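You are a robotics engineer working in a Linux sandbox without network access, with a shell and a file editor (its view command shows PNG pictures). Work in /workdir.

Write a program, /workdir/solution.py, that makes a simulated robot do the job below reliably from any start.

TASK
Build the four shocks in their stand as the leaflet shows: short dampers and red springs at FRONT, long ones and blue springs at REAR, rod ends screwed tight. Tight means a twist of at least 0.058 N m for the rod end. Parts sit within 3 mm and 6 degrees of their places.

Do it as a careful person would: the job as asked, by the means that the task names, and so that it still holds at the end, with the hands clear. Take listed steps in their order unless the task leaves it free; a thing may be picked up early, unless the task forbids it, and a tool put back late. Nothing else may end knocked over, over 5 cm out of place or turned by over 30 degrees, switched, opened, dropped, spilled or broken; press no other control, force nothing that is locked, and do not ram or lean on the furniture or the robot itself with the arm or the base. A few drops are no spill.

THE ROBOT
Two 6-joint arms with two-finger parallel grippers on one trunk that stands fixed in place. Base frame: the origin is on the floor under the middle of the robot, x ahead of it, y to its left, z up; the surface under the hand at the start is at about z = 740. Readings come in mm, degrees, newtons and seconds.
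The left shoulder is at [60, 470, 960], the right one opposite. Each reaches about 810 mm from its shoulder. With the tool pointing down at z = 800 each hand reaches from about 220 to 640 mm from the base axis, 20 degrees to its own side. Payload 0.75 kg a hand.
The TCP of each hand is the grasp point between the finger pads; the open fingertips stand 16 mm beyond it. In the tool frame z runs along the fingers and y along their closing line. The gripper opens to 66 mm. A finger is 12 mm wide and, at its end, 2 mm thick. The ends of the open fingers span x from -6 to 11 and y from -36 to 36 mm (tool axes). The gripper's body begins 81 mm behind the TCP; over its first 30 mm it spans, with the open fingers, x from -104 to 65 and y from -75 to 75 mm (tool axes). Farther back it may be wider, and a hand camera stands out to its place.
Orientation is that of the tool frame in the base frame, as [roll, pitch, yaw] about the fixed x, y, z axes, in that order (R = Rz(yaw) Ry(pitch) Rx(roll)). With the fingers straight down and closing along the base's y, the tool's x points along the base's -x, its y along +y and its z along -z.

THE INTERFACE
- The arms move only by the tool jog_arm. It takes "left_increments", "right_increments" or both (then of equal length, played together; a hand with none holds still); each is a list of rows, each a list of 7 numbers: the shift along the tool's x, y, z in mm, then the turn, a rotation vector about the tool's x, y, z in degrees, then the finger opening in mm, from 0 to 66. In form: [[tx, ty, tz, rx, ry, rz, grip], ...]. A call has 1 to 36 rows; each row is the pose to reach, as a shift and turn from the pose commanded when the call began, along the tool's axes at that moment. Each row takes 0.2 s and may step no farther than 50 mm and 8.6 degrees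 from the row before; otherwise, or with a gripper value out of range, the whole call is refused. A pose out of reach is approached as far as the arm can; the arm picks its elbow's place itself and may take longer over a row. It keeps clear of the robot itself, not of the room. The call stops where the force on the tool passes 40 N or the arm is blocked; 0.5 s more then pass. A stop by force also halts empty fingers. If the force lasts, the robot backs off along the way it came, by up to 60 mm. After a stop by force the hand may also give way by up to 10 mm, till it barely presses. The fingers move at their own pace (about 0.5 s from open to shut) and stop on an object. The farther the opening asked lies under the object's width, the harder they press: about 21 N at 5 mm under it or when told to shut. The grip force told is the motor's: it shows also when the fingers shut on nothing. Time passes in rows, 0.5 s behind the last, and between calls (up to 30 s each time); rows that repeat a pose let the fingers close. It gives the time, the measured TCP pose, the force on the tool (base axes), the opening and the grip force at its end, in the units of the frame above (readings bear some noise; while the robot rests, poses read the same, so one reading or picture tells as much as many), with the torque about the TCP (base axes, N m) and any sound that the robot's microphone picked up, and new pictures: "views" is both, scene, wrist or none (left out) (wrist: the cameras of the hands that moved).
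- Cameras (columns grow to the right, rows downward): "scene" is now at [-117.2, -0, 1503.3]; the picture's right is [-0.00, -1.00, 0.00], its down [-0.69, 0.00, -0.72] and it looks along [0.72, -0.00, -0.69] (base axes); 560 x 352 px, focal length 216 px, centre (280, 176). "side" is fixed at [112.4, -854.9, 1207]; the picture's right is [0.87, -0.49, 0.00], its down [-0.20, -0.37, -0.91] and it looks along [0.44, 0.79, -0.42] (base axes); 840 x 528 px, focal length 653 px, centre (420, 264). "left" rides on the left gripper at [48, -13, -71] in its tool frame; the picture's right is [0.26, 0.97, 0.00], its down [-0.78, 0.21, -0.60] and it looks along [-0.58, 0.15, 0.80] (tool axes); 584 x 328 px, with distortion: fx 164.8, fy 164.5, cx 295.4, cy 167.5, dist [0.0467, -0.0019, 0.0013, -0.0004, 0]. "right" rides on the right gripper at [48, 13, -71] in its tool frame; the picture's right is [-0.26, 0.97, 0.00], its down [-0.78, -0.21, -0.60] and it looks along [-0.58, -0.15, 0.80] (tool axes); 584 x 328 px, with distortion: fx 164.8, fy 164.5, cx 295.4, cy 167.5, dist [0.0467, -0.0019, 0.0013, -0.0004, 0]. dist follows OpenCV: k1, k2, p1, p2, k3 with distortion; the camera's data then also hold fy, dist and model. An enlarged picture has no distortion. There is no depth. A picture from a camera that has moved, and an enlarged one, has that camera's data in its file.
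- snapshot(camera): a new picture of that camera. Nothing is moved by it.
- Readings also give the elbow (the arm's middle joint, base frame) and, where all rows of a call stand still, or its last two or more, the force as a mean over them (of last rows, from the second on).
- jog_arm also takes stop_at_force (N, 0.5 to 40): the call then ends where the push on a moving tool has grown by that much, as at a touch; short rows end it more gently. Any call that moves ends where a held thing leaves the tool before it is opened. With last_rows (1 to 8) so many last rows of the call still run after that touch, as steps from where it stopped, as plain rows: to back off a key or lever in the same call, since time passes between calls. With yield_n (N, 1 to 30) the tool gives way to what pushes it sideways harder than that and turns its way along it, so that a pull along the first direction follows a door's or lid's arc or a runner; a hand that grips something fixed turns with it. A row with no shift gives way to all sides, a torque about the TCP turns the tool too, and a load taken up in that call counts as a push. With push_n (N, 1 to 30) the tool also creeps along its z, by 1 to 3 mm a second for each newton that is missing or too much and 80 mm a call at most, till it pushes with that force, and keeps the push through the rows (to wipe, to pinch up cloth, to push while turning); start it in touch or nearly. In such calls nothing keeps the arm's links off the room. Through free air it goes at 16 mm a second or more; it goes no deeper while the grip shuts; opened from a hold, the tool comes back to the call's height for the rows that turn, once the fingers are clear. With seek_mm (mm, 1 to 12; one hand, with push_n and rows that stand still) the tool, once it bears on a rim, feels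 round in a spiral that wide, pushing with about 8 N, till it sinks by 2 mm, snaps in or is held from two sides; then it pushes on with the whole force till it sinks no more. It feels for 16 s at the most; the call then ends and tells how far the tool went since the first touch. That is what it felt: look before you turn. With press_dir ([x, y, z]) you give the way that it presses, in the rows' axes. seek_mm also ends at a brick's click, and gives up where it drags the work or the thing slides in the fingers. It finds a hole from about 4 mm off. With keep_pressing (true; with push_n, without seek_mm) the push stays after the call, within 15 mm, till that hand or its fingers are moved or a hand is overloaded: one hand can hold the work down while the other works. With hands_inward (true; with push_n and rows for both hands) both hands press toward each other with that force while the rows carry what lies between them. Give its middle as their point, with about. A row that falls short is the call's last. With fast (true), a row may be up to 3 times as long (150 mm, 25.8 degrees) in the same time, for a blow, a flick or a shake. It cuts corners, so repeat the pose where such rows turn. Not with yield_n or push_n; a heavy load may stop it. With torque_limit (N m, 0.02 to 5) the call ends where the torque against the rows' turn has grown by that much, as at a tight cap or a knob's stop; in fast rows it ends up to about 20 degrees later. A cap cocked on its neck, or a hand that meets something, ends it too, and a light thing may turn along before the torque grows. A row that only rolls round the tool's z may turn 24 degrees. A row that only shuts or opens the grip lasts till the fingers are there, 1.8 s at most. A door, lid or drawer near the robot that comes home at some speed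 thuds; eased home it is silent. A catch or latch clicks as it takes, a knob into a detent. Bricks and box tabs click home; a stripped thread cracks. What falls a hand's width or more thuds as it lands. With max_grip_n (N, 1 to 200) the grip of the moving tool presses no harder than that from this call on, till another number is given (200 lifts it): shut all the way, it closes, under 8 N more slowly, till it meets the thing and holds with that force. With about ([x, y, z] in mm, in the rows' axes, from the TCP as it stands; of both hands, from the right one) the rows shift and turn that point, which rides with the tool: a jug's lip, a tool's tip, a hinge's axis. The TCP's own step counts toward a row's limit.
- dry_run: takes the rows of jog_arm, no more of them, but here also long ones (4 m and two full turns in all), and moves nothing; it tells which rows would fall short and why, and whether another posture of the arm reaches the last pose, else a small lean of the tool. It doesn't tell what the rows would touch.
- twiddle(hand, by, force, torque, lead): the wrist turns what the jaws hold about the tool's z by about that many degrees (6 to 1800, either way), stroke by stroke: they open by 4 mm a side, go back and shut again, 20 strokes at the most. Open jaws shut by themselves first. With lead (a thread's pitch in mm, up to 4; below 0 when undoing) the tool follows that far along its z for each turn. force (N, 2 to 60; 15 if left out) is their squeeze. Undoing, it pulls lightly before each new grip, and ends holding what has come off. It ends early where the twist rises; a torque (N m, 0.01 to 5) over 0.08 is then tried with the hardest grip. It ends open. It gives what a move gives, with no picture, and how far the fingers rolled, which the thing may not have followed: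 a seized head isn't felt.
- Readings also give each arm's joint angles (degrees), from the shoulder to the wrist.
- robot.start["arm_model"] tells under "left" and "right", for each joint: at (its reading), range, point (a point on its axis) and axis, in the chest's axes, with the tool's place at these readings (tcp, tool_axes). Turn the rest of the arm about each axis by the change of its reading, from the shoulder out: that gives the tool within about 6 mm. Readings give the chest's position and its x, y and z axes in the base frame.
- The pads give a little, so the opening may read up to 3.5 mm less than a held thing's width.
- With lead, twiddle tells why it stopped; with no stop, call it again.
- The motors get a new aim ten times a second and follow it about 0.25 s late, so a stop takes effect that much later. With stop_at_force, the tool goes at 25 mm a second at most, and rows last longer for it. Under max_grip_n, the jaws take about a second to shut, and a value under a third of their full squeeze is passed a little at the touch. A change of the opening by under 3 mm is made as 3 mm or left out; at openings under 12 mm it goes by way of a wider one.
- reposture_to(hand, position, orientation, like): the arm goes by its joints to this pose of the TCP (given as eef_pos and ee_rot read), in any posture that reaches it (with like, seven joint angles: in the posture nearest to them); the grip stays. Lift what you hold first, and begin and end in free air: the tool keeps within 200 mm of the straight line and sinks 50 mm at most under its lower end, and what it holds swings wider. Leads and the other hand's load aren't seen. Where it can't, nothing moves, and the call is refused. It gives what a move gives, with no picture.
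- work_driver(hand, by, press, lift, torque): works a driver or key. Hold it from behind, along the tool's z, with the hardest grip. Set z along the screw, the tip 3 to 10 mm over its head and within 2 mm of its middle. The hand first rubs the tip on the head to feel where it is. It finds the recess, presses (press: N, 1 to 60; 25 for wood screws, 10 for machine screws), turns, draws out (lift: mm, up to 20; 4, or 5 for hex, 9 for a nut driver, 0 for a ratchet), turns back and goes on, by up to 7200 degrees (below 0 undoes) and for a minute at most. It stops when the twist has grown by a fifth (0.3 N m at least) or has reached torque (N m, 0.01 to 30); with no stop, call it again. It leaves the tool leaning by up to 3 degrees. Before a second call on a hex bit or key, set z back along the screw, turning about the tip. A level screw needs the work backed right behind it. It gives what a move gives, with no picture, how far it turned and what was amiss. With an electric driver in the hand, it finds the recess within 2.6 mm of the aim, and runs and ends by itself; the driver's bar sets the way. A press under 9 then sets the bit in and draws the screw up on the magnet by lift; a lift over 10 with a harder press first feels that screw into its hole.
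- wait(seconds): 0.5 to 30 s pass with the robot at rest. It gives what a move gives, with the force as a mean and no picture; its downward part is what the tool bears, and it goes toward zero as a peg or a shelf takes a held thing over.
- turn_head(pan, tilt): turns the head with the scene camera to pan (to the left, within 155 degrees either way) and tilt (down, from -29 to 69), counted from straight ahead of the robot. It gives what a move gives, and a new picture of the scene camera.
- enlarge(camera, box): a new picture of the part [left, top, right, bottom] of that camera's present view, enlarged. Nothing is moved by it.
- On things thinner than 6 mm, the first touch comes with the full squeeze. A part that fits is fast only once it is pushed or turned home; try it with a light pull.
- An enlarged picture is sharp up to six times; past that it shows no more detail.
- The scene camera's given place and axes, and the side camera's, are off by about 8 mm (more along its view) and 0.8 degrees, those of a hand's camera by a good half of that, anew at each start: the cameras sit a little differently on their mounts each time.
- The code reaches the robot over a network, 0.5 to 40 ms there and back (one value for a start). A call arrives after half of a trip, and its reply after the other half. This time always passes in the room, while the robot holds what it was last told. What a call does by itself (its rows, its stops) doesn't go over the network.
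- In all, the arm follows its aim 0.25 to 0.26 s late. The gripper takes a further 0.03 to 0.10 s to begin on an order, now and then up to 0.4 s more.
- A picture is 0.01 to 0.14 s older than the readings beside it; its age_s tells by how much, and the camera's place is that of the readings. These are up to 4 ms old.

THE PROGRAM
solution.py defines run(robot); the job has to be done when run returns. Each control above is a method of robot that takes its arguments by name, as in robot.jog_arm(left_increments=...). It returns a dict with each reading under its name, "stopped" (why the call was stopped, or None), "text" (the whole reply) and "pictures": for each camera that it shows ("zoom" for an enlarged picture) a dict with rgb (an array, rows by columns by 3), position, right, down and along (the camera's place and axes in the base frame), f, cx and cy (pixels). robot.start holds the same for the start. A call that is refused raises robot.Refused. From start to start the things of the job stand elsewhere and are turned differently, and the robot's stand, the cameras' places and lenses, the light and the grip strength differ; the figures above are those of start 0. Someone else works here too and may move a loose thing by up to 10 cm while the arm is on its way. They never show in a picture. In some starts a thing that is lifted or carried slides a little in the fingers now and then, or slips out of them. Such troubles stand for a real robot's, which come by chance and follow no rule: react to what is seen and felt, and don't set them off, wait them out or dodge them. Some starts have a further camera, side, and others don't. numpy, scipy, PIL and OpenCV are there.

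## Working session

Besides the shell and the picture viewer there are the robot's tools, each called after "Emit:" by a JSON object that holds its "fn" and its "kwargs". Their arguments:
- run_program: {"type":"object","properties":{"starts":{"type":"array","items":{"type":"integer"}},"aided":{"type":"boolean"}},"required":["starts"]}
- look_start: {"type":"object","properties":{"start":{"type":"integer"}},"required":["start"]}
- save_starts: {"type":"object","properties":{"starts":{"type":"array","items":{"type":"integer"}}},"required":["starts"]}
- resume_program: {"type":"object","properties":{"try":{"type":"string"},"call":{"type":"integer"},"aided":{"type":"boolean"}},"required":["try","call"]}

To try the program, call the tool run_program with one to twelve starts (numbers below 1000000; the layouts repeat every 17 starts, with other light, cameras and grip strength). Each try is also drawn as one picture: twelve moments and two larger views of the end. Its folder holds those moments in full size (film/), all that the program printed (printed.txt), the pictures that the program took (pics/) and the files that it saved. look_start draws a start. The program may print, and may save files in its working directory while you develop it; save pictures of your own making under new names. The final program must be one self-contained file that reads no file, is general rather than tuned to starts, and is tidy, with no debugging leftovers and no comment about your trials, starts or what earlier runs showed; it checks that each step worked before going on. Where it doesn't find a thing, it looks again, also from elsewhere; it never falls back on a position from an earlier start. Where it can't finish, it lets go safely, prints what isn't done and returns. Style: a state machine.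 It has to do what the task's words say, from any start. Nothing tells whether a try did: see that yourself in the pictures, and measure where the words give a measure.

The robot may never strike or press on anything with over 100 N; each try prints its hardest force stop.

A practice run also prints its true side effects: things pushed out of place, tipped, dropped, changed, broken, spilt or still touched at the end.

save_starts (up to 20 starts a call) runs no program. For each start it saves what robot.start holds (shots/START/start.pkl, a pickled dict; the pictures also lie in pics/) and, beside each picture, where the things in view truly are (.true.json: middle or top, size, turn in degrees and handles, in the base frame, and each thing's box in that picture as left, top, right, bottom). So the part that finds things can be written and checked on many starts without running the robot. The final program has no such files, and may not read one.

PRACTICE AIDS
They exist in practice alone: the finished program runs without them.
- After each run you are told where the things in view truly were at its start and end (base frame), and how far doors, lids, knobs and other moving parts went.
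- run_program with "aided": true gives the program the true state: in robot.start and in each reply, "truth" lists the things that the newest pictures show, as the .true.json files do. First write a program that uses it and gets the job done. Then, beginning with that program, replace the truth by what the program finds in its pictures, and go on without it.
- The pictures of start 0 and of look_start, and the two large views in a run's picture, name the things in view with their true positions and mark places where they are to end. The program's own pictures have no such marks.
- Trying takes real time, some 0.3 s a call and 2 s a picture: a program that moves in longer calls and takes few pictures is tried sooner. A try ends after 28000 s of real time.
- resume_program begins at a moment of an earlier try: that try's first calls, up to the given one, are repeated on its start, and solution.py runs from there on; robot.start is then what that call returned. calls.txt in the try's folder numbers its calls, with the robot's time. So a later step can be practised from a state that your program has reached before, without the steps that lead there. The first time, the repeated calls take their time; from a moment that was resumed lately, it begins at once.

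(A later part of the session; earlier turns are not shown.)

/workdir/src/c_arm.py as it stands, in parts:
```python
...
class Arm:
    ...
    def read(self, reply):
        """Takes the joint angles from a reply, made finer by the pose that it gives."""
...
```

View /workdir/runs/064_start114/film.png

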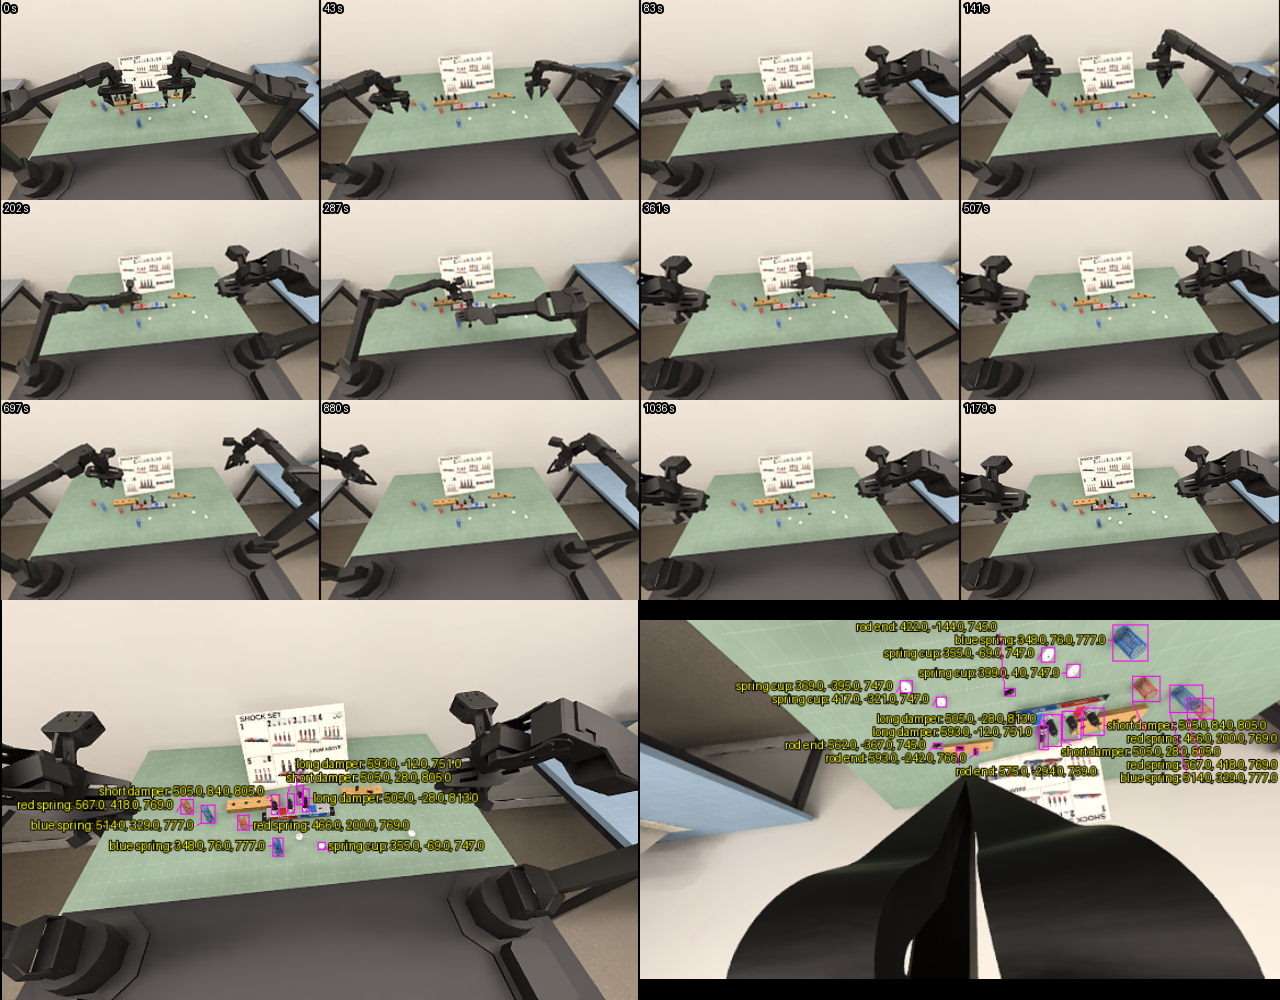

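```bash
cd /workdir; python3 - <<'E'
import glob,re,collections
n=collections.Counter()
for path in sorted(glob.glob('runs/0[3-6]*_start*/notes.txt')):
    L=open(path).read().split('\n'); hop=''; g=None
    for i,l in enumerate(L):
        if l.startswith('HOP'): hop=l
        if l.startswith('grip '): g=float(l.split()[1])
        if l.startswith('carried'):
            c=float(l.split()[1]); k=hop.split()[2][0] if len(hop.split())>2 else '?'; n[k]+=1
            if g is not None and abs(c-g)>1.5: print(path[5:-10],hop[:60],g,c,'|',' ; '.join(x[:60] for x in L[i+1:i+4] if x.startswith(('SOUND','TROUBLE','gauge'))), '|', L[i-1][:70] if L[i-1].startswith('SOUND') else '')
print(n)
E
```

```text
034_start0 HOP 1 c(553,-74) R 0/20>53/20(420,0) c20 @114 1.1 23.4 | gauge 0.51 0.87 (0.9,0.9,-0.5) (0.5,-0.5,0.0) | 
034_start0 HOP 7 D(595,142) L -75/50>-75/50#2 c29 @504 0.7 18.2 |  | 
034_start1 HOP 1 e_(509,-218) RP -52/0>45/0(351,-214)_ c77 @79 0.84 12.6 |  | 
034_start1 HOP 2 D(593,244) L -55/25>-52/25#2 c1 @138 3.2 18.2 |  | 
034_start1 HOP 4 D(597,340) L -62/35>-60/35#3 c15 @240 7.8 18.2 |  | 
034_start1 HOP 5 d(595,293) L -25/25>-22/25#0 c1 @298 0.58 18.1 |  | 
034_start1 HOP 6 d(599,388) L -10/25>-7/25#1 c1 @358 0.66 17.9 |  | 
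034_start1 HOP 7 S(425,287) L -120/30>-45/30#2 c1 @410 0.7 23.5 | gauge 0.88 0.84 (-0.3,1.4,1.2) (-0.4,-1.1,0.0) | 
034_start3 HOP 1 e_(602,-201) RP 158/-15>60/-15(287,-145)_ c81 @148 3.1 12.5 |  | 
034_start3 HOP 6 e_(626,-300) RP -142/-10>45/-10(358,-205)_ c80 @744 1.8 10.1 |  | 
034_start3 HOP 7 D(605,200) L -38/40>-37/40#2 c17 @877 0.89 18.1 |  | 
034_start9 HOP 2 c(611,-15) R 52/50>-172/50(290,-140) c40 @152 0.57 23.4 | gauge 0.46 0.35 (0.7,-0.2,0.5) (0.1,-10.6,0.1) ; gauge 0.46 0.53 (-0.4,-0.4,0.4) (-0.1,3.3,-0.0) | 
034_start9 HOP 3 e_(574,-90) RP -165/-25>45/-25(294,-214)_ c47 @208 2.2 24.1 |  | 
034_start9 HOP 4 D(570,259) L -61/25>-53/25#2 c1 @312 2.9 18.1 |  | 
034_start9 HOP 5 D(583,354) L -91/40>-83/40#3 c11 @377 1.7 18.1 |  | 
034_start9 HOP 6 d(577,306) L -53/25>-45/25#1 c1 @436 0.74 18.1 |  | 
034_start9 HOP 7 d(590,401) L -38/25>-30/25#0 c2 @494 0.38 17.9 |  | 
035_start0 HOP 1 c(553,-74) R 0/20>60/20(355,70) c20 @114 0.62 23.4 | gauge 0.51 0.59 (0.7,-0.3,0.6) (-9.5,7.6,0.1) ; gauge 0.54 0.60 (-0.2,-0.1,0.0) (-1.1,-1.1,0.3) | 
035_start0 HOP 2 D(596,239) L -75/50>-75/50#2 c13 @170 0.75 18.2 |  | 
035_start0 HOP 3 D(595,143) L -7/30>-7/30#0 c31 @226 1.7 18.2 |  | 
035_start0 HOP 4 D(505,34) R 68/35>68/35#3 c3 @278 0.57 18.2 |  | 
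035_start0 HOP 5 d(596,191) L -30/30>-30/30#0 c1 @332 0.79 18.2 |  | 
035_start0 HOP 6 d(596,286) L 0/55>0/55#1 c14 @389 1.9 18.2 |  | 
035_start0 HOP 7 s(484,224) L 0/25>-45/25#0 c1 @443 1.2 23.9 | gauge 0.90 1.0 (0.7,-0.9,1.6) (-0.3,-1.3,-0.0) | 
035_start0 HOP 8 s(359,242) L 83/35>-75/35#1 c3 @498 1.2 23.4 | gauge 0.79 0.82 (0.3,-3.3,-5.4) (-2.7,-0.7,0.0) | 
035_start0 HOP 9 S(400,163) R 60/45>-30/45#2 c4 @584 0.34 23.9 | gauge 0.86 0.89 (0.5,-0.5,0.8) (0.3,-0.3,-0.0) | 
035_start0 HOP 10 S(509,155) L -30/5>-52/5(290,140) c12 @639 0.6 23.4 | gauge 0.93 0.99 (-0.5,-0.0,1.4) (0.0,0.0,-0.0) | 
035_start0 HOP 11 S(290,140) R 68/30>38/30#3 c0 @684 0.74 23.4 | gauge 0.89 0.90 (1.6,0.7,2.7) (0.8,-1.6,0.0) | 
035_start0 HOP 12 c(446,-56) L -45/30>-45/30#0 c2 @734 1.5 23.7 | gauge 0.45 0.31 (5.1,-3.8,-0.1) (-4.4,-8.6,-0.5) ; TROUBLE place the cup does not show between the fingers | 
035_start0 HOP away c(505,35) LP -45/30>60/30(356,143) c2 @754 1.5 23.7 |  | 
035_start0 HOP 13 c(354,70) R 60/25>38/25#3 c2 @813 0.9 23.4 | gauge 0.54 0.36 (8.4,4.4,-4.1) (17.0,-17.0,-0.7) ; gauge 0.67 0.33 (6.8,3.9,-8.7) (12.1,-18.4,1.7) | 
035_start0 HOP away c(504,-132) RP 38/1>52/0(356,-71) c2 @837 0.9 23.4 |  | 
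035_start0 HOP 14 c(348,-82) L -60/25>-45/25#0 c2 @886 0.68 23.9 | gauge 0.47 0.31 (-0.7,-3.5,-7.3) (8.4,19.6,-1.6) ; TROUBLE place the cup does not show between the fingers | 
035_start0 HOP away c(506,34) LP -45/25>-15/25(357,69) c2 @905 0.68 23.9 |  | 
035_start0 HOP 15 c(359,68) R 60/25>38/25#3 c2 @957 0.55 23.9 | gauge 0.53 0.36 (8.6,4.6,-3.9) (18.0,-15.8,-0.9) ; gauge 0.69 0.34 (6.7,3.9,-8.7) (12.5,-17.7,2.1) | 
035_start0 HOP away c(504,-134) RP 39/1>52/0(356,-71) c3 @980 0.55 23.9 |  | 
035_start0 HOP 16 c(348,-77) L -60/25>-45/25#0 c2 @1028 0.79 23.7 | gauge 0.53 0.34 (-0.1,-2.8,-9.3) (15.2,21.7,-0.9) ; TROUBLE place the cup does not show between the fingers | 
035_start0 HOP away c(504,36) LP -45/25>-15/25(357,69) c2 @1045 0.79 23.7 |  | 
035_start0 HOP 17 c(359,67) R 60/25>38/25#3 c2 @1098 0.27 23.9 | gauge 0.52 0.35 (8.8,5.0,-4.0) (19.1,-15.6,-1.1) ; gauge 0.68 0.35 (7.3,3.9,-9.1) (12.9,-19.1,2.6) | 
035_start0 HOP away c(505,-134) RP 39/1>52/0(357,-70) c3 @1123 0.27 23.9 |  | 
035_start0 HOP 18 c(351,-79) L -60/25>-45/25#0 c2 @1173 0.47 23.9 | gauge 0.54 0.46 (8.2,-6.8,-5.5) (-19.2,-19.8,-0.1) ; gauge 0.46 0.46 (0.8,0.9,9.0) (-0.2,-15.5,0.0) | 
035_start0 HOP away c(464,75) LP -45/-7>-52/-15(352,73) c6 @1197 0.47 23.9 |  | 
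035_start0 HOP 19 c(345,85) R 60/25>38/25#3 c2 @1249 0.77 23.4 | gauge 0.53 0.34 (9.7,5.3,-4.4) (17.7,-18.7,-0.6) ; TROUBLE place the cup does not show between the fingers | 
035_start0 HOP away c(504,-134) RP 38/25>15/25(357,-69) c2 @1266 0.77 23.4 |  | 
035_start0 HOP 20 c(360,-67) L -60/25>-45/25#0 c2 @1318 0.86 23.9 | gauge 0.51 0.39 (3.2,-3.4,-8.2) (9.2,11.3,-0.3) ; gauge 0.44 0.19 (-3.2,0.5,-8.1) (5.7,10.1,-0.0) | 
035_start0 HOP away c(505,34) LP -45/39>53/40(363,80) c3 @1340 0.86 23.9 |  | 
035_start0 HOP 21 c(359,75) R 60/25>38/25#3 c2 @1389 0.53 23.4 | gauge 0.51 0.40 (8.8,4.5,-3.6) (15.4,-18.5,-0.1) ; gauge 0.65 0.33 (6.4,4.1,-8.8) (12.6,-17.2,0.4) | 
035_start0 HOP away c(504,-134) RP 38/0>53/0(356,-70) c1 @1413 0.53 23.4 |  | 
035_start0 HOP 22 c(357,140) R 60/35>45/35#0 c2 @1462 0.62 23.4 | gauge 0.42 0.18 (4.4,4.9,-0.8) (-12.6,16.6,0.6) ; TROUBLE place the cup does not show between the fingers | 
035_start0 HOP away c(505,33) RP 45/35>-82/35(355,-144) c2 @1482 0.62 23.4 |  | 
035_start0 HOP 23 c(348,-79) L -60/25>-45/25#0 c2 @1546 0.67 23.7 | gauge 0.51 0.39 (1.2,-2.0,-6.9) (11.4,12.2,-0.1) ; gauge 0.44 0.37 (4.0,-3.5,4.7) (8.5,1.8,0.3) | 
035_start0 HOP away c(511,29) LP -45/41>-8/-40(347,140)_ c2 @1571 0.67 23.4 |  | 
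035_start0 HOP 24 c(323,144) R 67/30>38/30#3 c1 @1619 0.98 23.9 | gauge 0.42 0.38 (8.6,4.8,-2.7) (16.0,-18.5,-0.2) ; gauge 0.67 0.32 (6.0,3.1,-7.4) (7.4,-15.0,0.6) | 
035_start0 HOP away c(505,-133) RP 38/5>53/5(357,-69) c1 @1645 0.98 23.9 |  | 
035_start0 HOP 25 c(351,-76) L -60/25>-45/25#0 c2 @1693 0.76 23.9 | gauge 0.49 0.34 (1.2,-3.7,-7.3) (7.0,15.2,-1.2) ; TROUBLE place the cup does not show between the fingers | 
035_start0 HOP away c(505,35) LP -45/25>-15/25(356,69) c2 @1712 0.76 23.9 |  | 
035_start0 HOP 26 c(359,67) R 60/25>38/25#3 c2 @1765 0.83 23.7 | gauge 0.52 0.34 (8.2,4.2,-3.9) (17.4,-16.3,-0.9) ; TROUBLE place the cup does not show between the fingers | 
035_start0 HOP away c(503,-135) RP 37/25>15/25(357,-69) c2 @1784 0.83 23.7 |  | 
035_start0 HOP 27 c(358,-67) L -60/25>-45/25#0 c2 @1836 0.32 23.9 | gauge 0.49 0.44 (7.8,-6.8,-5.0) (-20.5,-17.5,0.5) ; gauge 0.44 0.34 (-0.5,1.1,5.8) (4.7,-7.6,-0.0) | 
035_start0 HOP away c(466,71) LP -46/-7>-52/0(356,69) c2 @1859 0.32 23.9 |  | 
035_start0 HOP 28 c(347,78) R 60/25>38/25#3 c2 @1909 1.1 23.9 | gauge 0.54 0.38 (7.8,4.1,-3.5) (15.7,-17.6,-0.4) ; gauge 0.67 0.33 (6.8,3.7,-9.1) (10.4,-16.1,0.8) | 
035_start0 HOP away c(504,-135) RP 38/1>52/0(356,-71) c2 @1935 1.1 23.9 |  | 
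035_start0 HOP 29 c(347,-77) L -60/25>-45/25#0 c2 @1982 0.46 23.9 | gauge 0.51 0.34 (-2.6,1.1,-7.2) (13.8,11.1,0.4) ; TROUBLE place the cup does not show between the fingers | 
035_start0 HOP away c(506,34) LP -45/25>-15/25(357,69) c2 @2000 0.46 23.9 |  | 
035_start0 HOP 30 c(359,68) R 60/25>38/25#3 c2 @2053 0.61 23.4 | gauge 0.50 0.39 (8.2,4.6,-3.9) (19.4,-16.2,-1.1) ; gauge 0.68 0.35 (7.5,3.9,-9.3) (12.6,-19.0,2.6) | 
035_start0 HOP away c(503,-133) RP 39/0>52/0(357,-70) c3 @2075 0.61 23.4 |  | 
035_start0 HOP 31 c(351,-76) L -60/25>-45/25#0 c2 @2124 0.68 23.9 | gauge 0.47 0.42 (8.6,-7.5,-5.1) (-21.7,-17.6,0.6) ; gauge 0.40 0.62 (0.2,-1.8,12.3) (-16.0,-20.1,-1.4) | 
035_start0 HOP away c(461,78) LP -46/-8>-52/-30(351,144) c2 @2150 0.68 23.9 |  | 
035_start0 HOP 32 c(355,-143) L -68/35>-45/35#1 c2 @2209 0.7 23.9 | gauge 0.40 0.23 (3.5,-4.6,2.6) (11.9,9.4,0.3) ; TROUBLE place the cup does not show between the fingers | 
035_start0 HOP away c(506,-20) LP -45/35>60/35(356,73) c2 @2227 0.7 23.9 |  | 
035_start0 HOP 33 c(357,73) R 60/25>38/25#3 c2 @2280 1.2 23.9 | gauge 0.51 0.36 (8.9,4.8,-3.6) (18.7,-15.4,-1.1) ; gauge 0.69 0.35 (7.4,4.2,-9.1) (13.6,-20.7,2.6) | 
035_start0 HOP away c(504,-134) RP 39/1>52/0(357,-70) c3 @2306 1.2 23.9 |  | 
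035_start0 HOP 34 c(346,-74) L -60/25>-45/25#0 c2 @2354 1.8 23.7 | gauge 0.51 0.45 (8.0,-7.0,-5.0) (-19.5,-19.0,0.0) ; gauge 0.42 0.35 (1.2,-1.8,6.9) (-14.7,-18.0,-0.6) | 
035_start0 HOP away c(462,76) LP -45/-8>-98/-25(355,74) c2 @2381 1.8 23.7 |  | 
035_start0 HOP 35 c(358,87) R 60/30>38/30#3 c1 @2437 0.65 23.9 | gauge 0.41 0.36 (8.9,4.9,-2.9) (18.2,-18.9,-0.6) ; gauge 0.68 0.33 (6.0,3.3,-7.8) (7.4,-13.3,0.8) | 
035_start0 HOP away c(504,-134) RP 38/4>52/5(358,-69) c2 @2460 0.65 23.9 |  | 
035_start0 HOP 36 c(350,-80) L -60/25>-45/25#0 c2 @2509 0.78 23.9 | gauge 0.53 0.41 (8.0,-6.6,-5.0) (-20.3,-17.5,0.4) ; gauge 0.49 0.56 (0.4,-0.5,8.3) (-7.6,-13.3,-0.8) | 
035_start0 HOP away c(464,75) LP -46/-7>-52/-15(352,74) c2 @2533 0.78 23.9 |  | 
035_start0 HOP 37 c(350,77) R 60/25>38/25#3 c2 @2589 0.77 23.9 | gauge 0.53 0.37 (8.0,4.3,-3.7) (17.0,-17.3,-0.6) ; gauge 0.69 0.36 (7.0,3.9,-9.2) (11.2,-18.0,1.6) | 
035_start0 HOP away c(507,-132) RP 38/1>52/-20(354,-144) c1 @2612 0.77 23.9 |  | 
035_start0 HOP 38 c(344,153) R 67/35>45/35#0 c2 @2662 1.9 23.4 | gauge 0.36 0.38 (0.3,-1.1,1.6) (-7.7,8.3,0.0) ; gauge 0.44 0.35 (-0.0,-2.6,2.1) (-8.2,10.8,0.0) | 
035_start0 HOP away c(503,32) RP 45/46>-45/45(358,-75) c3 @2688 1.9 23.4 |  | 
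035_start0 HOP 39 c(360,-74) L -60/25>-45/25#0 c2 @2744 0.51 23.9 | gauge 0.52 0.43 (8.3,-6.7,-5.1) (-19.1,-19.6,-0.1) ; gauge 0.46 0.39 (0.3,0.4,7.1) (-3.0,-7.9,-0.0) | 
035_start0 HOP away c(464,76) LP -45/-7>-53/-10(353,73) c3 @2766 0.51 23.9 |  | 
035_start0 HOP 40 c(350,73) R 60/25>38/25#3 c2 @2822 0.79 23.7 | gauge 0.54 0.38 (8.2,4.3,-3.8) (17.0,-17.2,-0.6) ; gauge 0.68 0.34 (7.1,4.3,-9.5) (13.2,-18.3,1.3) | 
035_start0 HOP away c(504,-133) RP 38/1>53/0(356,-70) c2 @2845 0.79 23.7 |  | 
035_start0 HOP 41 c(349,-75) L -60/25>-45/25#0 c2 @2893 0.39 23.7 | gauge 0.47 0.30 (-0.4,-3.1,-7.4) (10.3,18.3,-1.1) ; TROUBLE place the cup does not show between the fingers | 
035_start1 HOP 1 e_(509,-218) RP -45/0>45/0(350,-213)_ c77 @79 0.73 13.8 |  | 
035_start1 HOP 2 D(597,340) L -85/35>-83/35#2 c2 @137 0.52 17.9 |  | 
035_start1 HOP 3 D(593,244) L -10/55>-8/55#3 c14 @189 0.29 18.1 |  | 
035_start1 HOP 4 d(595,292) L -25/25>-23/25#0 c1 @373 0.51 18.1 |  | 
035_start1 HOP 5 d(599,388) L -10/25>-8/25#1 c1 @430 0.77 17.9 |  | 
035_start2 HOP 1 c(573,73) L 0/30>-68/30(290,-140) c15 @148 0.63 23.3 | gauge 0.51 0.59 (0.7,0.9,0.3) (11.4,4.2,0.0) ; gauge 0.44 0.57 (-0.4,0.6,0.1) (0.8,0.5,0.0) | 
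035_start2 HOP away c(290,-139) LP -67/42>45/45(359,75) c3 @170 0.63 23.3 |  | 
035_start2 HOP 3 D(584,159) L 0/35>-8/35#2 c2 @231 0.37 18.1 |  | 
035_start2 HOP 4 D(572,255) L 0/55>-8/55#3 c7 @320 0.45 18.1 |  | 
035_start2 HOP 5 d(578,207) L -22/25>-30/25#0 c1 @492 0.66 18.1 |  | 
035_start2 HOP 6 d(566,302) L 0/25>-8/25#1 c1 @551 0.88 17.8 |  | 
035_start2 HOP 8 e_(628,-131) RP -135/-30>53/-30(359,-143)_ c85 @707 2.3 24.1 |  | 
035_start3 HOP 1 s(645,128) L -173/-50>-180/-50(355,-70) c15 @114 1.3 23.8 | gauge 0.84 1.0 (1.1,1.1,-1.6) (-0.0,-0.3,0.0) | 
035_start3 HOP 2 e_(588,-197) RP -98/-20>60/-20(294,-143)_ c47 @163 1.3 24.1 |  | 
035_start3 HOP 3 D(603,199) L -16/70>-15/70#2 c16 @265 0.48 18.1 |  | 
035_start3 HOP 4 D(605,295) L -76/45>-75/45#1 c47 @348 0.66 18.1 |  | 
035_start3 HOP 5 D(555,28) R 7/55>7/55#3 c8 @408 0.82 18.1 |  | 
035_start3 HOP 6 d(604,247) L -24/25>-23/25#0 c1 @563 0.84 18.1 |  | 
035_start3 HOP 7 d(606,343) L -16/35>-15/35#1 c10 @621 0.75 18.1 |  | 
035_start4 HOP 1 c(561,25) L -8/30>-68/30(290,-140) c24 @148 0.39 23.4 | gauge 0.54 0.63 (0.5,0.0,0.2) (11.3,4.7,-0.0) ; gauge 0.47 0.65 (-0.3,0.5,0.1) (0.5,0.1,-0.0) | 
035_start4 HOP away c(289,-138) LP -68/42>45/45(359,75) c3 @172 0.39 23.4 |  | 
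035_start4 HOP 2 e_(579,-55) R 70/30>120/30(290,-70)_ c36 @225 2.0 13.5 |  | 
035_start4 HOP 3 e_(570,-82) R 161/-30>45/-30(290,-280)_ c37 @321 1.6 12.5 |  | 
035_start4 HOP 4 D(564,352) L -91/35>-82/35#2 c2 @422 0.19 18.2 |  | 
035_start4 HOP 5 D(551,257) L -16/25>-7/25#1 c36 @479 0.84 18.2 |  | 
035_start4 HOP 6 D(505,78) L -15/45>-15/45#3 c6 @533 0.29 18.2 |  | 
035_start4 HOP 7 d(557,305) L -53/25>-45/25#1 c1 @582 0.34 18.2 |  | 
035_start4 HOP 8 d(571,400) L -46/25>-37/25#0 c1 @643 2.0 17.9 |  | 
035_start4 HOP 9 S(376,173) L 0/25>-45/25#2 c1 @698 0.36 23.7 | gauge 0.92 0.95 (-0.1,-0.1,0.4) (-1.0,-1.4,0.0) | 
035_start4 HOP 10 s(455,241) L -75/25>-37/25#0 c1 @750 0.56 23.4 | gauge 0.92 0.99 (-1.2,0.3,1.2) (-0.3,-0.1,0.0) | 
035_start4 HOP 11 s(446,366) L -68/25>-60/25#1 c2 @805 0.28 23.4 | gauge 0.88 0.87 (-1.0,-0.2,1.3) (-1.3,0.0,0.0) | 
035_start4 HOP 12 S(437,304) L 120/40>-82/40#3 c3 @858 0.95 23.7 | gauge 0.82 0.81 (0.2,0.1,1.0) (-1.8,-1.3,0.0) | 
035_start4 HOP 13 c(407,-43) L -60/25>-37/25#0 c2 @915 0.42 23.7 | gauge 0.53 0.30 (8.9,-5.3,-6.0) (-18.5,-21.6,0.3) ; TROUBLE place the cup does not show between the fingers | 
035_start4 HOP away c(505,134) LP -38/25>7/25(357,140) c2 @935 0.42 23.7 |  | 
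035_start4 HOP 14 c(360,74) R 60/25>45/25#3 c2 @990 0.43 23.9 | gauge 0.58 0.41 (7.2,4.1,-3.6) (11.6,-21.3,1.4) ; gauge 0.49 0.27 (-8.8,-8.9,3.9) (-22.7,21.1,2.2) | 
035_start4 HOP away c(476,-60) RP 43/-2>52/0(355,-71) c4 @1012 0.43 23.9 |  | 
035_start4 HOP 15 c(354,-71) L -60/25>-37/25#0 c2 @1104 0.72 23.4 | gauge 0.55 0.24 (7.9,-4.5,-4.2) (-18.6,-28.6,-0.6) ; TROUBLE place the cup does not show between the fingers | 
035_start4 HOP away c(506,134) LP -38/25>-98/25(354,67) c2 @1123 0.72 23.4 |  | 
035_start4 HOP 17 c(265,102) R 67/25>45/25#3 c2 @1287 0.8 23.9 | gauge 0.59 0.39 (7.6,4.9,-4.3) (16.6,-18.5,0.3) ; gauge 0.38 0.55 (-3.2,-1.6,6.8) (-6.8,3.1,-0.0) | 
035_start9 HOP 2 e_(574,-90) RP -165/-25>52/-25(294,-143)_ c47 @152 0.47 24.2 |  | 
035_start9 HOP 3 c(611,-15) R 52/50>98/50(290,140) c40 @286 0.84 23.3 | gauge 0.44 0.61 (1.4,-4.6,4.7) (-23.5,-1.4,0.3) ; gauge 0.52 0.56 (-0.9,2.8,-2.6) (15.3,1.6,0.1) | 
035_start9 HOP away c(289,138) RP 97/58>45/-30(349,-146)_ c2 @336 0.84 23.3 |  | 
035_start9 HOP 4 D(583,354) L -91/30>-83/30#2 c2 @389 0.87 18.1 |  | 
035_start9 HOP 5 D(570,259) L -16/70>-8/70#3 c21 @444 0.56 18.1 |  | 
035_start9 HOP 6 d(577,306) L -53/25>-45/25#1 c1 @606 0.89 18.1 |  | 
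035_start9 HOP 7 d(590,401) L -38/25>-30/25#0 c2 @664 0.62 18.1 |  | 
036_start0 HOP 1 c(553,-74) R 3/20>60/20(355,70) c22 @114 0.57 23.9 | gauge 0.74 0.97 (0.9,0.9,-0.5) (0.0,-0.2,-0.0) | 
036_start0 HOP 2 D(596,238) L -76/50>-75/50#2 c12 @160 0.99 18.2 |  | 
036_start0 HOP 3 D(595,143) L -9/35>-7/35#0 c31 @246 1.4 18.2 |  | 
036_start0 HOP 4 D(505,34) R 68/35>68/35#3 c3 @309 0.72 18.2 |  | 
036_start0 HOP 5 d(596,191) L -31/30>-30/30#0 c1 @362 1.3 18.2 |  | 
036_start0 HOP 6 d(596,286) L -1/55>0/55#1 c14 @421 0.43 18.2 |  | 
036_start0 HOP 7 s(484,224) L 0/25>-45/25#0 c1 @475 0.48 23.9 | gauge 0.98 1.0 (0.2,-0.9,1.7) (-0.9,-1.0,0.0) | 
036_start0 HOP 8 s(359,242) L 83/35>-75/35#1 c3 @528 0.66 23.4 | gauge 0.94 0.97 (-0.0,-1.5,1.3) (-0.8,-0.6,-0.0) | 
036_start0 HOP 9 S(400,163) R 60/45>-30/45#2 c3 @584 1.8 23.9 | gauge 0.89 0.93 (0.3,-0.1,0.6) (0.6,-0.5,-0.0) | 
< truncated lines 143-347 >
...89,-128) L -60/35>-30/35#1 c3 @934 0.83 23.4 | gauge 0.80 0.96 (-0.8,-0.5,-0.7) (0.3,1.0,0.0) | 
037_start3 HOP 15 c(517,-365) R 59/25>37/25#3 c3 @988 0.75 23.8 | gauge 0.64 0.89 (0.5,0.5,-0.2) (0.1,0.4,-0.0) | 
037_start3 HOP 16 c(712,-239) R 15/35>60/35#2 c4 @1044 0.4 23.6 | gauge 0.72 0.90 (0.5,0.5,-0.2) (-1.1,-0.2,-0.1) | 
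037_start3 HOP 17 e(572,-175) R 3/30>83/30#3 c5 @1096 0.58 12.5 |  | 
037_start3 HOP 19 e_(631,-426) R 51/5>45/5(355,-210)_ c34 @1330 0.88 13.9 |  | 
037_start3 HOP 20 e_(356,-211) R 39/-40>-60/55(355,-140) c21 @1390 0.61 12.5 | gauge 1.0 1.0 (-0.3,0.1,-0.2) (-0.9,0.3,1.5) | 
037_start3 HOP 21 e(354,-138) L -60/35>8/35#0 c2 @1435 1.0 12.5 |  | 
037_start3 HOP 22 e_(288,-145) R 53/-5>30/-5(290,0)_ c42 @1618 0.83 12.5 |  | 
037_start3 HOP 26 e_(289,0) L -156/5>-30/5(355,280)_ c41 @1833 0.5 13.9 |  | 
037_start3 HOP 27 e_(354,279) L -18/-40>45/55(355,140) c28 @1900 0.44 12.5 | gauge 1.00 1.0 (-2.3,0.7,0.1) (5.7,6.9,-1.2) ; gauge 1.00 1.0 (-0.1,-0.1,0.0) (0.6,0.2,-0.9) | 
037_start3 HOP 28 e(352,142) R 45/40>90/40#2 c9 @1951 0.52 12.5 |  | 
037_start3 HOP 29 e_(627,-301) RP 38/10>53/10(351,-144)_ c79 @2146 2.3 15.8 |  | 
037_start3 HOP 30 e_(356,-138) RP 60/0>53/0(286,-214)_ c76 @2243 1.2 15.6 | TROUBLE lay_down the right arm was held up: stopped in row 1 | 
037_start3 HOP away e_(357,-138) RP 60/0>53/-5(413,-78)_ c2 @2267 1.2 15.6 |  | 
037_start3 HOP 31 e_(418,-79) RP 60/0>60/0(287,-145)_ c76 @2315 1.8 12.5 |  | 
037_start3 HOP 32 e_(286,-145) RP 60/5>52/5(351,-144)_ c42 @2411 0.73 12.5 |  | 
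037_start3 HOP 33 e_(351,-145) R 52/10>60/10(290,70)_ c42 @2472 0.57 12.5 |  | 
037_start3 HOP 34 e_(290,68) L -118/-40>-30/55(290,-140) c30 @2567 0.55 12.3 | gauge 1.0 1.0 (-1.9,0.0,-1.7) (-0.8,2.0,-0.3) | 
037_start3 HOP away e(296,-154) LP -29/57>-75/-35(351,149)_ c2 @2677 0.55 12.3 | TROUBLE lay_down the left arm was held up: it fell short | 
037_start3 HOP away e(296,-154) LP -29/57>-75/-35(351,149)_ c2 @2683 0.55 12.3 |  | 
037_start3 HOP 35 e_(352,148) L -74/-10>-30/-10(355,280)_ c41 @2732 0.81 12.3 |  | 
037_start6 HOP 1 e_(573,-159) RP 22/15>22/15(352,-134)_ c46 @148 0.72 24.0 |  | 
037_start6 HOP 2 D(585,337) L -82/50>-82/50#2 c6 @211 0.53 18.1 |  | 
037_start6 HOP 3 D(586,241) L -82/40>-82/40#1 c39 @294 0.8 18.1 |  | 
037_start6 HOP 4 D(505,28) R 8/45>8/45#3 c4 @353 0.83 18.1 |  | 
037_start6 HOP 5 d(585,289) L -38/20>-37/20#0 c1 @406 0.47 18.1 |  | 
037_start6 HOP 6 d(585,385) L -15/25>-15/25#1 c8 @466 0.6 18.1 |  | 
037_start6 HOP 7 s(507,216) L -30/20>-45/20#0 c1 @517 0.75 23.8 | gauge 0.92 0.90 (0.2,0.4,0.9) (0.9,0.3,-0.0) | 
037_start6 HOP 8 s(504,410) L -128/35>-15/35#1 c2 @571 0.51 23.2 | gauge 0.95 0.93 (-2.0,0.5,1.0) (-0.1,-0.2,0.0) | 
037_start6 HOP 9 S(566,142) L -75/40>-30/40#2 c3 @626 0.89 23.8 | gauge 0.82 0.84 (0.1,1.4,0.7) (0.7,-1.3,-0.0) | 
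037_start6 HOP 10 S(556,187) L -105/60>-22/60#3 c11 @682 0.78 23.5 | gauge 0.73 0.78 (-0.0,0.5,-1.6) (-1.3,-1.5,0.0) | 
037_start6 HOP 11 c(561,-222) R 8/25>38/25#3 c2 @736 0.62 23.5 | gauge 0.71 0.92 (0.6,0.4,-0.6) (-0.0,-0.0,0.0) | 
037_start6 HOP 12 c(444,43) R 32/30>38/30#2 c2 @789 0.42 23.5 | gauge 0.73 0.89 (0.5,0.2,-0.2) (-0.9,0.7,-0.0) | 
037_start6 HOP 13 c(502,-365) R -105/45>15/45#1 c5 @840 0.88 23.8 | gauge 0.70 0.94 (-0.3,0.1,0.2) (0.4,0.6,-0.0) | 
037_start6 HOP 14 c(570,-100) R 89/40>53/40#0 c10 @890 0.4 23.8 | gauge 0.72 0.96 (0.2,0.4,-0.3) (-0.6,0.5,-0.1) | 
037_start6 HOP 17 e_(353,-132) R 113/-40>120/55(355,-70) c21 @1033 0.62 12.4 | gauge 0.88 1.0 (0.5,-1.4,-0.5) (-2.0,0.1,0.3) | 
037_start6 HOP 18 e(353,-71) L -60/25>0/25#0 c1 @1077 0.48 12.7 |  | 
037_start6 HOP away e(504,83) LP 0/25>-90/25(355,67) c2 @1097 0.48 12.7 |  | 
037_start6 HOP 19 e(351,64) R 91/25>83/25#3 c2 @1150 0.83 12.4 |  | 
037_start6 HOP 20 e_(579,-359) R -44/0>30/0(355,-280)_ c33 @1330 0.75 13.8 |  | 
037_start6 HOP 21 e_(354,-279) R 27/-40>120/55(355,-70) c20 @1392 0.66 12.4 | gauge 0.90 1.0 (2.3,-1.9,-0.6) (-0.9,-3.8,-1.5) | 
037_start6 HOP 22 e(353,-70) L -60/25>0/25#0 c1 @1437 1.0 12.4 |  | 
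037_start6 HOP 23 e_(711,-209) RP 7/45>-105/45(349,-207)_ c55 @1625 2.3 24.3 |  | 
037_start6 HOP 24 e_(348,-207) R 151/-40>30/55(290,140) c23 @1685 1.8 12.7 | gauge 1.0 0.94 (-0.3,-3.6,-2.2) (-6.8,-4.7,-9.3) ; gauge 1.0 0.95 (0.0,-0.1,-0.0) (-1.8,1.0,8.9) | 
037_start6 HOP away e(299,159) RP 31/55>52/-30(348,-147)_ c2 @1806 1.8 12.7 | TROUBLE lay_down the right arm was held up: it fell short | 
037_start6 HOP away e(299,159) RP 31/55>52/-30(348,-147)_ c2 @1812 1.8 12.7 |  | 
037_start6 HOP 25 e_(350,-146) R 63/-10>30/-10(355,-280)_ c34 @1862 0.81 12.7 |  | 
037_start6 HOP 26 e_(354,-280) R 32/-40>30/55(290,140) c21 @1925 0.44 13.5 | gauge 1.0 0.95 (-2.0,-0.6,-0.2) (0.9,1.2,10.9) | 
037_start6 HOP away e(312,143) RP 30/54>75/-35(352,-147)_ c2 @2036 0.44 12.7 | TROUBLE lay_down the right arm was held up: it fell short | 
037_start6 HOP away e(312,143) RP 30/54>75/-35(352,-147)_ c2 @2042 0.44 12.7 |  | 
037_start6 HOP 27 e_(353,-146) R 66/-5>30/-5(355,-280)_ c34 @2091 0.68 12.7 |  | 
037_start6 HOP 28 e_(354,-280) R 29/-40>30/55(290,140) c21 @2155 0.61 12.7 | gauge 1.0 1.0 (-1.1,-1.6,-1.2) (-1.6,-0.7,0.3) | 
037_start6 HOP away e(308,137) RP 30/55>75/-35(353,-148)_ c2 @2257 0.61 12.4 | TROUBLE lay_down the right arm was held up: it fell short | 
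037_start6 HOP away e(308,137) RP 30/55>75/-35(353,-148)_ c2 @2263 0.61 12.4 |  | 
037_start6 HOP 29 e_(353,-147) R 78/-40>30/55(290,140) c24 @2312 0.25 12.4 | gauge 1.0 1.0 (-0.9,-1.0,-1.0) (-1.3,0.1,0.7) | 
037_start6 HOP away e(314,145) RP 30/54>75/-35(352,-149)_ c2 @2432 0.25 12.7 | TROUBLE lay_down the right arm was held up: it fell short | 
037_start6 HOP away e(314,145) RP 30/54>75/-35(352,-149)_ c2 @2438 0.25 12.7 |  | 
037_start6 HOP 30 e_(352,-147) R 87/-40>30/55(290,140) c22 @2492 0.52 12.4 | gauge 1.0 1.0 (-0.5,-1.5,-1.0) (-2.9,-1.0,1.2) | 
037_start6 HOP away e(314,141) RP 30/53>75/-35(352,-149)_ c2 @2610 0.52 12.4 | TROUBLE lay_down the right arm was held up: it fell short | 
037_start6 HOP away e(314,141) RP 30/53>75/-35(352,-149)_ c2 @2616 0.52 12.4 |  | 
037_start6 HOP 31 e_(353,-147) R 79/-40>30/55(290,140) c24 @2665 0.47 12.4 | gauge 1.0 1.0 (-0.8,-0.9,-0.4) (-1.1,0.5,0.5) | 
037_start6 HOP away e(306,142) RP 31/55>75/-35(352,-147)_ c2 @2770 0.47 12.4 | TROUBLE lay_down the right arm was held up: it fell short | 
037_start6 HOP away e(306,142) RP 31/55>75/-35(352,-147)_ c2 @2776 0.47 12.4 |  | 
037_start6 HOP 32 e_(351,-146) R 77/-40>30/55(290,140) c25 @2861 0.56 12.4 | gauge 1.0 1.0 (-0.7,-1.2,-0.8) (-1.5,0.2,2.4) | 
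037_start6 HOP away e(316,140) RP 30/55>75/-35(353,-148)_ c2 @2967 0.56 12.4 | TROUBLE lay_down the right arm was held up: it fell short | 
037_start6 HOP away e(316,140) RP 30/55>75/-35(353,-148)_ c2 @2973 0.56 12.4 |  | 
037_start6 HOP 33 e_(352,-147) R 78/-40>30/55(290,140) c24 @3022 0.51 12.7 | gauge 1.0 0.99 (-2.1,3.1,0.2) (10.9,3.3,-0.1) ; gauge 1.0 0.96 (-0.1,-0.1,-0.1) (-0.3,0.7,2.1) | 
037_start6 HOP away e(321,146) RP 29/52>90/-40(355,-148)_ c2 @3164 0.51 12.7 | TROUBLE lay_down the right arm was held up: stopped in row 2 | 
037_start6 HOP away e(321,146) RP 29/52>90/-40(355,-148)_ c2 @3178 0.51 12.7 |  | 
037_start6 HOP 34 e_(355,-149) R 81/-40>30/55(290,140) c23 @3232 0.6 13.8 | gauge 1.0 0.99 (-0.7,-3.3,-0.8) (-9.7,-0.7,-0.5) ; gauge 1.0 0.99 (0.2,0.0,-0.0) (0.0,-0.3,-3.3) | 
037_start6 HOP away e(295,142) RP 27/57>90/-40(354,-152)_ c2 @3368 0.6 12.7 | TROUBLE lay_down the right arm was held up: it fell short | 
037_start6 HOP away e(295,142) RP 27/57>90/-40(354,-152)_ c2 @3374 0.6 12.7 |  | 
037_start6 HOP 35 e_(354,-151) R 99/-40>30/55(290,140) c22 @3422 0.34 12.7 | gauge 1.0 1.0 (0.1,-2.5,-0.9) (-4.4,-3.7,-7.9) | 
037_start6 HOP away e(306,137) RP 30/55>75/-35(352,-149)_ c2 @3521 0.34 12.7 | TROUBLE lay_down the right arm was held up: it fell short | 
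037_start6 HOP away e(306,137) RP 30/55>75/-35(352,-149)_ c2 @3527 0.34 12.7 |  | 
037_start7 HOP 1 e_(638,-79) RP 45/40>150/40(416,-144)_ c50 @114 0.26 24.1 |  | 
037_start7 HOP 2 e_(584,-233) RP 15/0>45/0(359,-205)_ c79 @177 0.59 12.5 |  | 
037_start7 HOP 3 D(604,192) L 1/40>-7/40#2 c3 @236 1.2 18.1 |  | 
037_start7 HOP 4 D(590,286) L 1/60>-7/60#3 c9 @298 0.51 18.1 |  | 
037_start7 HOP 5 d(583,334) L -6/25>-15/25#1 c1 @350 0.74 18.1 |  | 
037_start7 HOP 6 d(598,239) L -21/20>-30/20#0 c1 @402 0.52 18.1 |  | 
037_start7 HOP 7 s(522,267) L -22/20>-37/20#0 c1 @459 0.68 23.2 | gauge 0.90 0.90 (1.9,-0.6,0.7) (0.2,-1.2,0.0) | 
037_start7 HOP 8 S(387,135) R 75/40>75/40#3 c2 @512 1.6 23.4 | gauge 0.74 0.74 (-0.7,0.7,0.2) (2.6,-0.2,0.0) | 
037_start7 HOP 9 s(409,356) L 37/25>-15/25#1 c2 @569 0.69 23.7 | gauge 0.91 0.90 (-0.3,0.6,1.6) (0.2,-1.9,-0.0) | 
037_start7 HOP 10 S(357,256) L 113/35>-22/35#2 c2 @620 0.7 23.5 | gauge 0.76 0.77 (-2.4,0.6,0.2) (-1.3,-1.3,-0.0) | 
037_start7 HOP 11 c(329,-96) L -61/25>-37/25#1 c2 @674 1.1 23.7 | gauge 0.65 0.82 (0.0,0.3,-0.5) (-0.8,1.2,-0.0) | 
037_start7 HOP 12 c(444,-12) R 41/25>45/25#3 c2 @730 0.46 23.8 | gauge 0.72 0.88 (0.9,0.4,-0.5) (-0.5,-0.1,-0.1) | 
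037_start7 HOP 13 c(595,-65) R 67/40>23/40#2 c4 @787 0.78 23.5 | gauge 0.76 0.88 (0.3,-0.2,-0.5) (-0.6,0.9,-0.0) | 
037_start7 HOP 14 c(610,57) L -37/30>-7/30#0 c16 @839 0.87 23.4 | gauge 0.76 0.89 (0.6,0.3,-1.6) (0.2,-0.1,-0.0) | 
037_start7 HOP 15 e(526,-295) R -6/30>90/30#3 c5 @894 0.68 12.5 |  | 
037_start7 HOP 17 e_(358,-207) R 42/-40>-45/55(290,-70) c20 @1106 0.54 12.3 | gauge 1.0 0.89 (-1.5,1.0,-0.4) (1.7,0.3,0.5) ; TROUBLE place the right arm was held up: it fell short | 
037_start7 HOP away e(287,-68) RP -45/55>60/-35(351,-147)_ c2 @1148 0.54 12.3 |  | 
037_start7 HOP 19 e_(380,-210) R 62/45>30/-40(290,-140) c20 @1274 0.89 6.9 | gauge 1.0 0.99 (1.3,0.2,-4.3) (-0.7,-0.3,-0.2) | 
037_start7 HOP 20 e(290,-139) L -60/30>8/30#1 c2 @1321 2.9 12.6 |  | 
037_start7 HOP 22 e_(352,-147) R 59/-40>120/55(355,-70) c27 @1414 0.8 12.5 | gauge 0.86 0.98 (1.3,-1.6,-1.1) (-1.6,-1.3,1.8) | 
037_start7 HOP 23 e(353,-70) L -60/25>8/25#1 c1 @1460 0.53 12.5 |  | 
037_start7 HOP 25 e_(534,-265) R -11/50>120/-45(290,-70) c28 @2060 2.7 12.6 | gauge 0.91 0.81 (1.7,1.4,-0.5) (3.6,-5.6,-0.9) | 
037_start7 HOP 26 e(290,-68) L -60/25>8/25#0 c1 @2104 3.3 12.5 |  | 
037_start7 HOP 27 e_(384,58) L 31/5>-60/5(290,70)_ c35 @2297 0.69 6.9 |  | 
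037_start7 HOP 28 e_(286,74) R 120/45>45/-40(290,-140) c19 @2395 1.3 7.1 | gauge 1.0 1.0 (-0.0,-1.3,-1.4) (-1.7,-0.9,-0.3) | 
037_start7 HOP 30 e(290,-139) R 133/45>90/45#2 c10 @2524 0.47 12.6 |  | 
037_start8 HOP 1 c(575,25) L -44/30>-68/30(290,-140) c19 @114 0.82 23.5 | gauge 0.82 0.92 (-0.8,0.5,-0.6) (0.5,0.9,0.0) | 
037_start8 HOP 2 D(584,329) L -94/40>-83/40#2 c3 @161 1.5 18.0 |  | 
037_start8 HOP 3 D(565,235) L -19/25>-8/25#1 c39 @218 0.8 18.0 |  | 
037_start8 HOP 4 D(505,78) L -15/55>-15/55#3 c7 @276 0.76 18.0 |  | 
037_start8 HOP 5 d(575,282) L -26/25>-15/25#1 c1 @326 0.82 18.0 |  | 
037_start8 HOP 6 d(593,376) L -11/25>0/25#0 c1 @377 0.34 18.0 |  | 
037_start8 HOP 7 s(498,290) L -45/20>-38/20#0 c1 @427 0.87 23.5 | gauge 0.98 0.99 (-0.5,-0.7,1.8) (-0.5,0.2,-0.1) | 
037_start8 HOP 8 s(438,369) L -60/25>-15/25#1 c2 @480 0.42 23.8 | gauge 0.96 0.96 (-0.1,-0.9,1.6) (-0.7,-1.0,-0.0) | 
037_start8 HOP 9 S(454,240) L -68/30>-53/30#2 c2 @535 0.45 23.8 | gauge 0.85 0.85 (-1.6,-0.4,-0.3) (0.5,2.1,-0.2) | 
037_start8 HOP 10 S(385,242) L -165/50>-15/50#3 c5 @591 0.75 23.8 | gauge 0.71 0.74 (-0.7,-0.2,0.6) (0.8,2.3,0.0) | 
037_start8 HOP 12 c(536,-353) R 52/30>52/30#3 c3 @651 0.44 23.5 | gauge 0.71 0.93 (0.7,0.4,0.0) (-0.1,0.5,0.1) | 
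037_start8 HOP 13 c(290,-143) L -106/35>-68/35#2 c4 @704 0.67 23.8 | gauge 0.69 0.88 (-0.6,0.5,-0.5) (0.2,1.2,0.0) | 
037_start8 HOP 14 c(291,-202) L -66/45>-105/45#1 c7 @757 0.98 23.5 | gauge 0.74 0.93 (-0.4,0.5,-1.0) (-0.0,1.0,-0.1) | 
037_start8 HOP 15 c(476,-359) R 12/-25>60/-25(290,-70) c14 @811 0.74 23.5 | gauge 0.83 0.87 (0.4,-0.0,-0.2) (0.2,-0.4,0.0) | 
037_start8 HOP 17 c(289,-70) L -121/20>-38/20#0 c3 @862 0.75 23.5 | gauge 0.64 0.90 (-1.6,1.0,-0.6) (0.9,0.2,0.1) | 
037_start8 HOP 18 e(542,-166) R -41/35>90/35#3 c3 @914 0.4 12.6 |  | 
037_start8 HOP 22 e(516,-199) R -21/45>90/45#2 c11 @1146 0.72 12.6 |  | 
037_start8 HOP 23 e(567,-133) R 38/20>45/20(420,0) c16 @1336 0.87 7.5 | gauge 1.0 1.0 (1.3,0.5,-0.9) (0.0,-1.9,2.6) | 
037_start8 HOP 24 e(420,0) L -45/25>0/25#1 c1 @1379 0.46 12.6 |  | 
037_start8 HOP 25 e_(603,-347) R -27/50>-60/-45(355,-70) c28 @1554 1.2 12.2 | gauge 0.92 0.97 (-0.3,0.2,-2.1) (-0.4,-1.0,-1.1) | 
037_start8 HOP 26 e(356,-69) L -60/25>8/25#0 c1 @1601 0.82 12.6 |  | 
037_start9 HOP 2 e_(575,-90) RP -165/-25>53/-25(294,-143)_ c47 @152 1.5 24.3 |  | 
037_start9 HOP 3 c(611,-15) R 53/50>98/50(290,140) c36 @289 1.8 23.3 | gauge 0.79 0.85 (0.0,-0.5,-0.1) (-1.8,-0.1,0.0) | 
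037_start9 HOP 4 D(583,354) L -91/40>-83/40#2 c3 @398 0.76 18.1 |  | 
037_start9 HOP 5 D(571,260) L -16/70>-8/70#3 c27 @458 0.87 18.1 |  | 
037_start9 HOP 6 d(590,401) L -8/20>0/20#0 c2 @537 0.67 18.1 |  | 
037_start9 HOP 7 d(577,306) L -16/20>-8/20#1 c2 @607 0.7 18.1 |  | 
037_start9 HOP 8 S(598,118) L -38/30>-30/30#2 c1 @667 0.15 23.8 | gauge 0.90 0.93 (2.0,-1.9,1.1) (-0.7,-1.2,0.0) | 
037_start9 HOP 9 s(596,176) L -37/25>-15/25#1 c1 @722 0.88 23.8 | gauge 0.97 0.97 (-0.2,0.4,2.0) (0.8,-0.3,0.1) | 
037_start9 HOP 10 s(473,404) L -60/20>-60/20#0 c2 @777 0.87 23.3 | gauge 0.81 0.79 (0.4,-0.5,2.0) (-0.2,-0.8,0.1) | 
037_start9 HOP 11 S(442,345) L -165/45>-15/45#3 c4 @832 1.2 23.7 | gauge 0.77 0.82 (0.9,-1.1,1.7) (-1.6,-1.7,-0.0) | 
037_start9 HOP 12 c(406,73) R 60/30>52/30#3 c2 @892 1.6 23.3 | gauge 0.59 0.92 (0.9,0.6,0.0) (0.2,-1.0,0.0) | 
037_start9 HOP 13 c(499,-316) R -36/40>30/40#2 c3 @949 1.2 23.3 | gauge 0.76 0.91 (0.4,0.2,0.4) (-0.7,0.6,0.1) | 
037_start9 HOP 14 c(290,142) L -120/20>-38/20#1 c3 @1005 0.51 23.5 | gauge 0.69 0.90 (1.0,-0.6,0.1) (1.8,1.0,0.1) | 
037_start9 HOP 15 c(353,-208) R 41/-10>53/-10(355,-70) c14 @1060 0.87 23.7 | gauge 0.76 0.97 (0.1,-0.1,0.2) (-0.0,-0.3,0.0) | 
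037_start9 HOP 16 c(354,-71) L -60/25>-68/25#0 c2 @1104 0.56 23.3 | gauge 0.75 0.85 (0.4,-1.1,0.1) (0.7,-0.0,0.1) | 
037_start9 HOP 17 e(643,-216) R -21/35>90/35#3 c3 @1160 0.57 12.5 |  | 
037_start9 HOP 19 e(628,-257) R -11/45>90/45#2 c12 @1353 0.78 12.5 |  | 
037_start9 HOP 20 e_(295,-142) R -37/-40>120/55(355,-70) c21 @1542 0.76 12.6 | gauge 0.82 0.83 (1.4,-1.7,0.1) (0.6,-0.3,-6.0) | 
037_start9 HOP 21 e(354,-69) L -60/25>0/25#1 c1 @1586 0.46 12.5 |  | 
037_start9 HOP 23 e_(599,-297) RP 30/10>53/10(350,-136)_ c79 @1781 0.86 24.3 |  | 
037_start9 HOP 24 e_(353,-136) R 140/-40>120/55(355,0) c21 @1840 0.79 12.2 | gauge 0.84 0.95 (0.9,-0.7,0.3) (2.3,0.2,-10.9) | 
037_start9 HOP 25 e(354,0) L -60/20>8/20#0 c1 @1884 1.5 12.5 |  | 
064_start114 HOP 4 D(505,28) R 8/45>8/45#3 c5 @354 18.1 2.7 | TROUBLE carry the long damper has left the fingers ; SOUND 368 heard: thud ['run', 'run', 'recover', 'squeeze'] | 
Counter({'e': 506, 'c': 374, 'D': 182, 'd': 136, 'S': 129, 's': 126})
```

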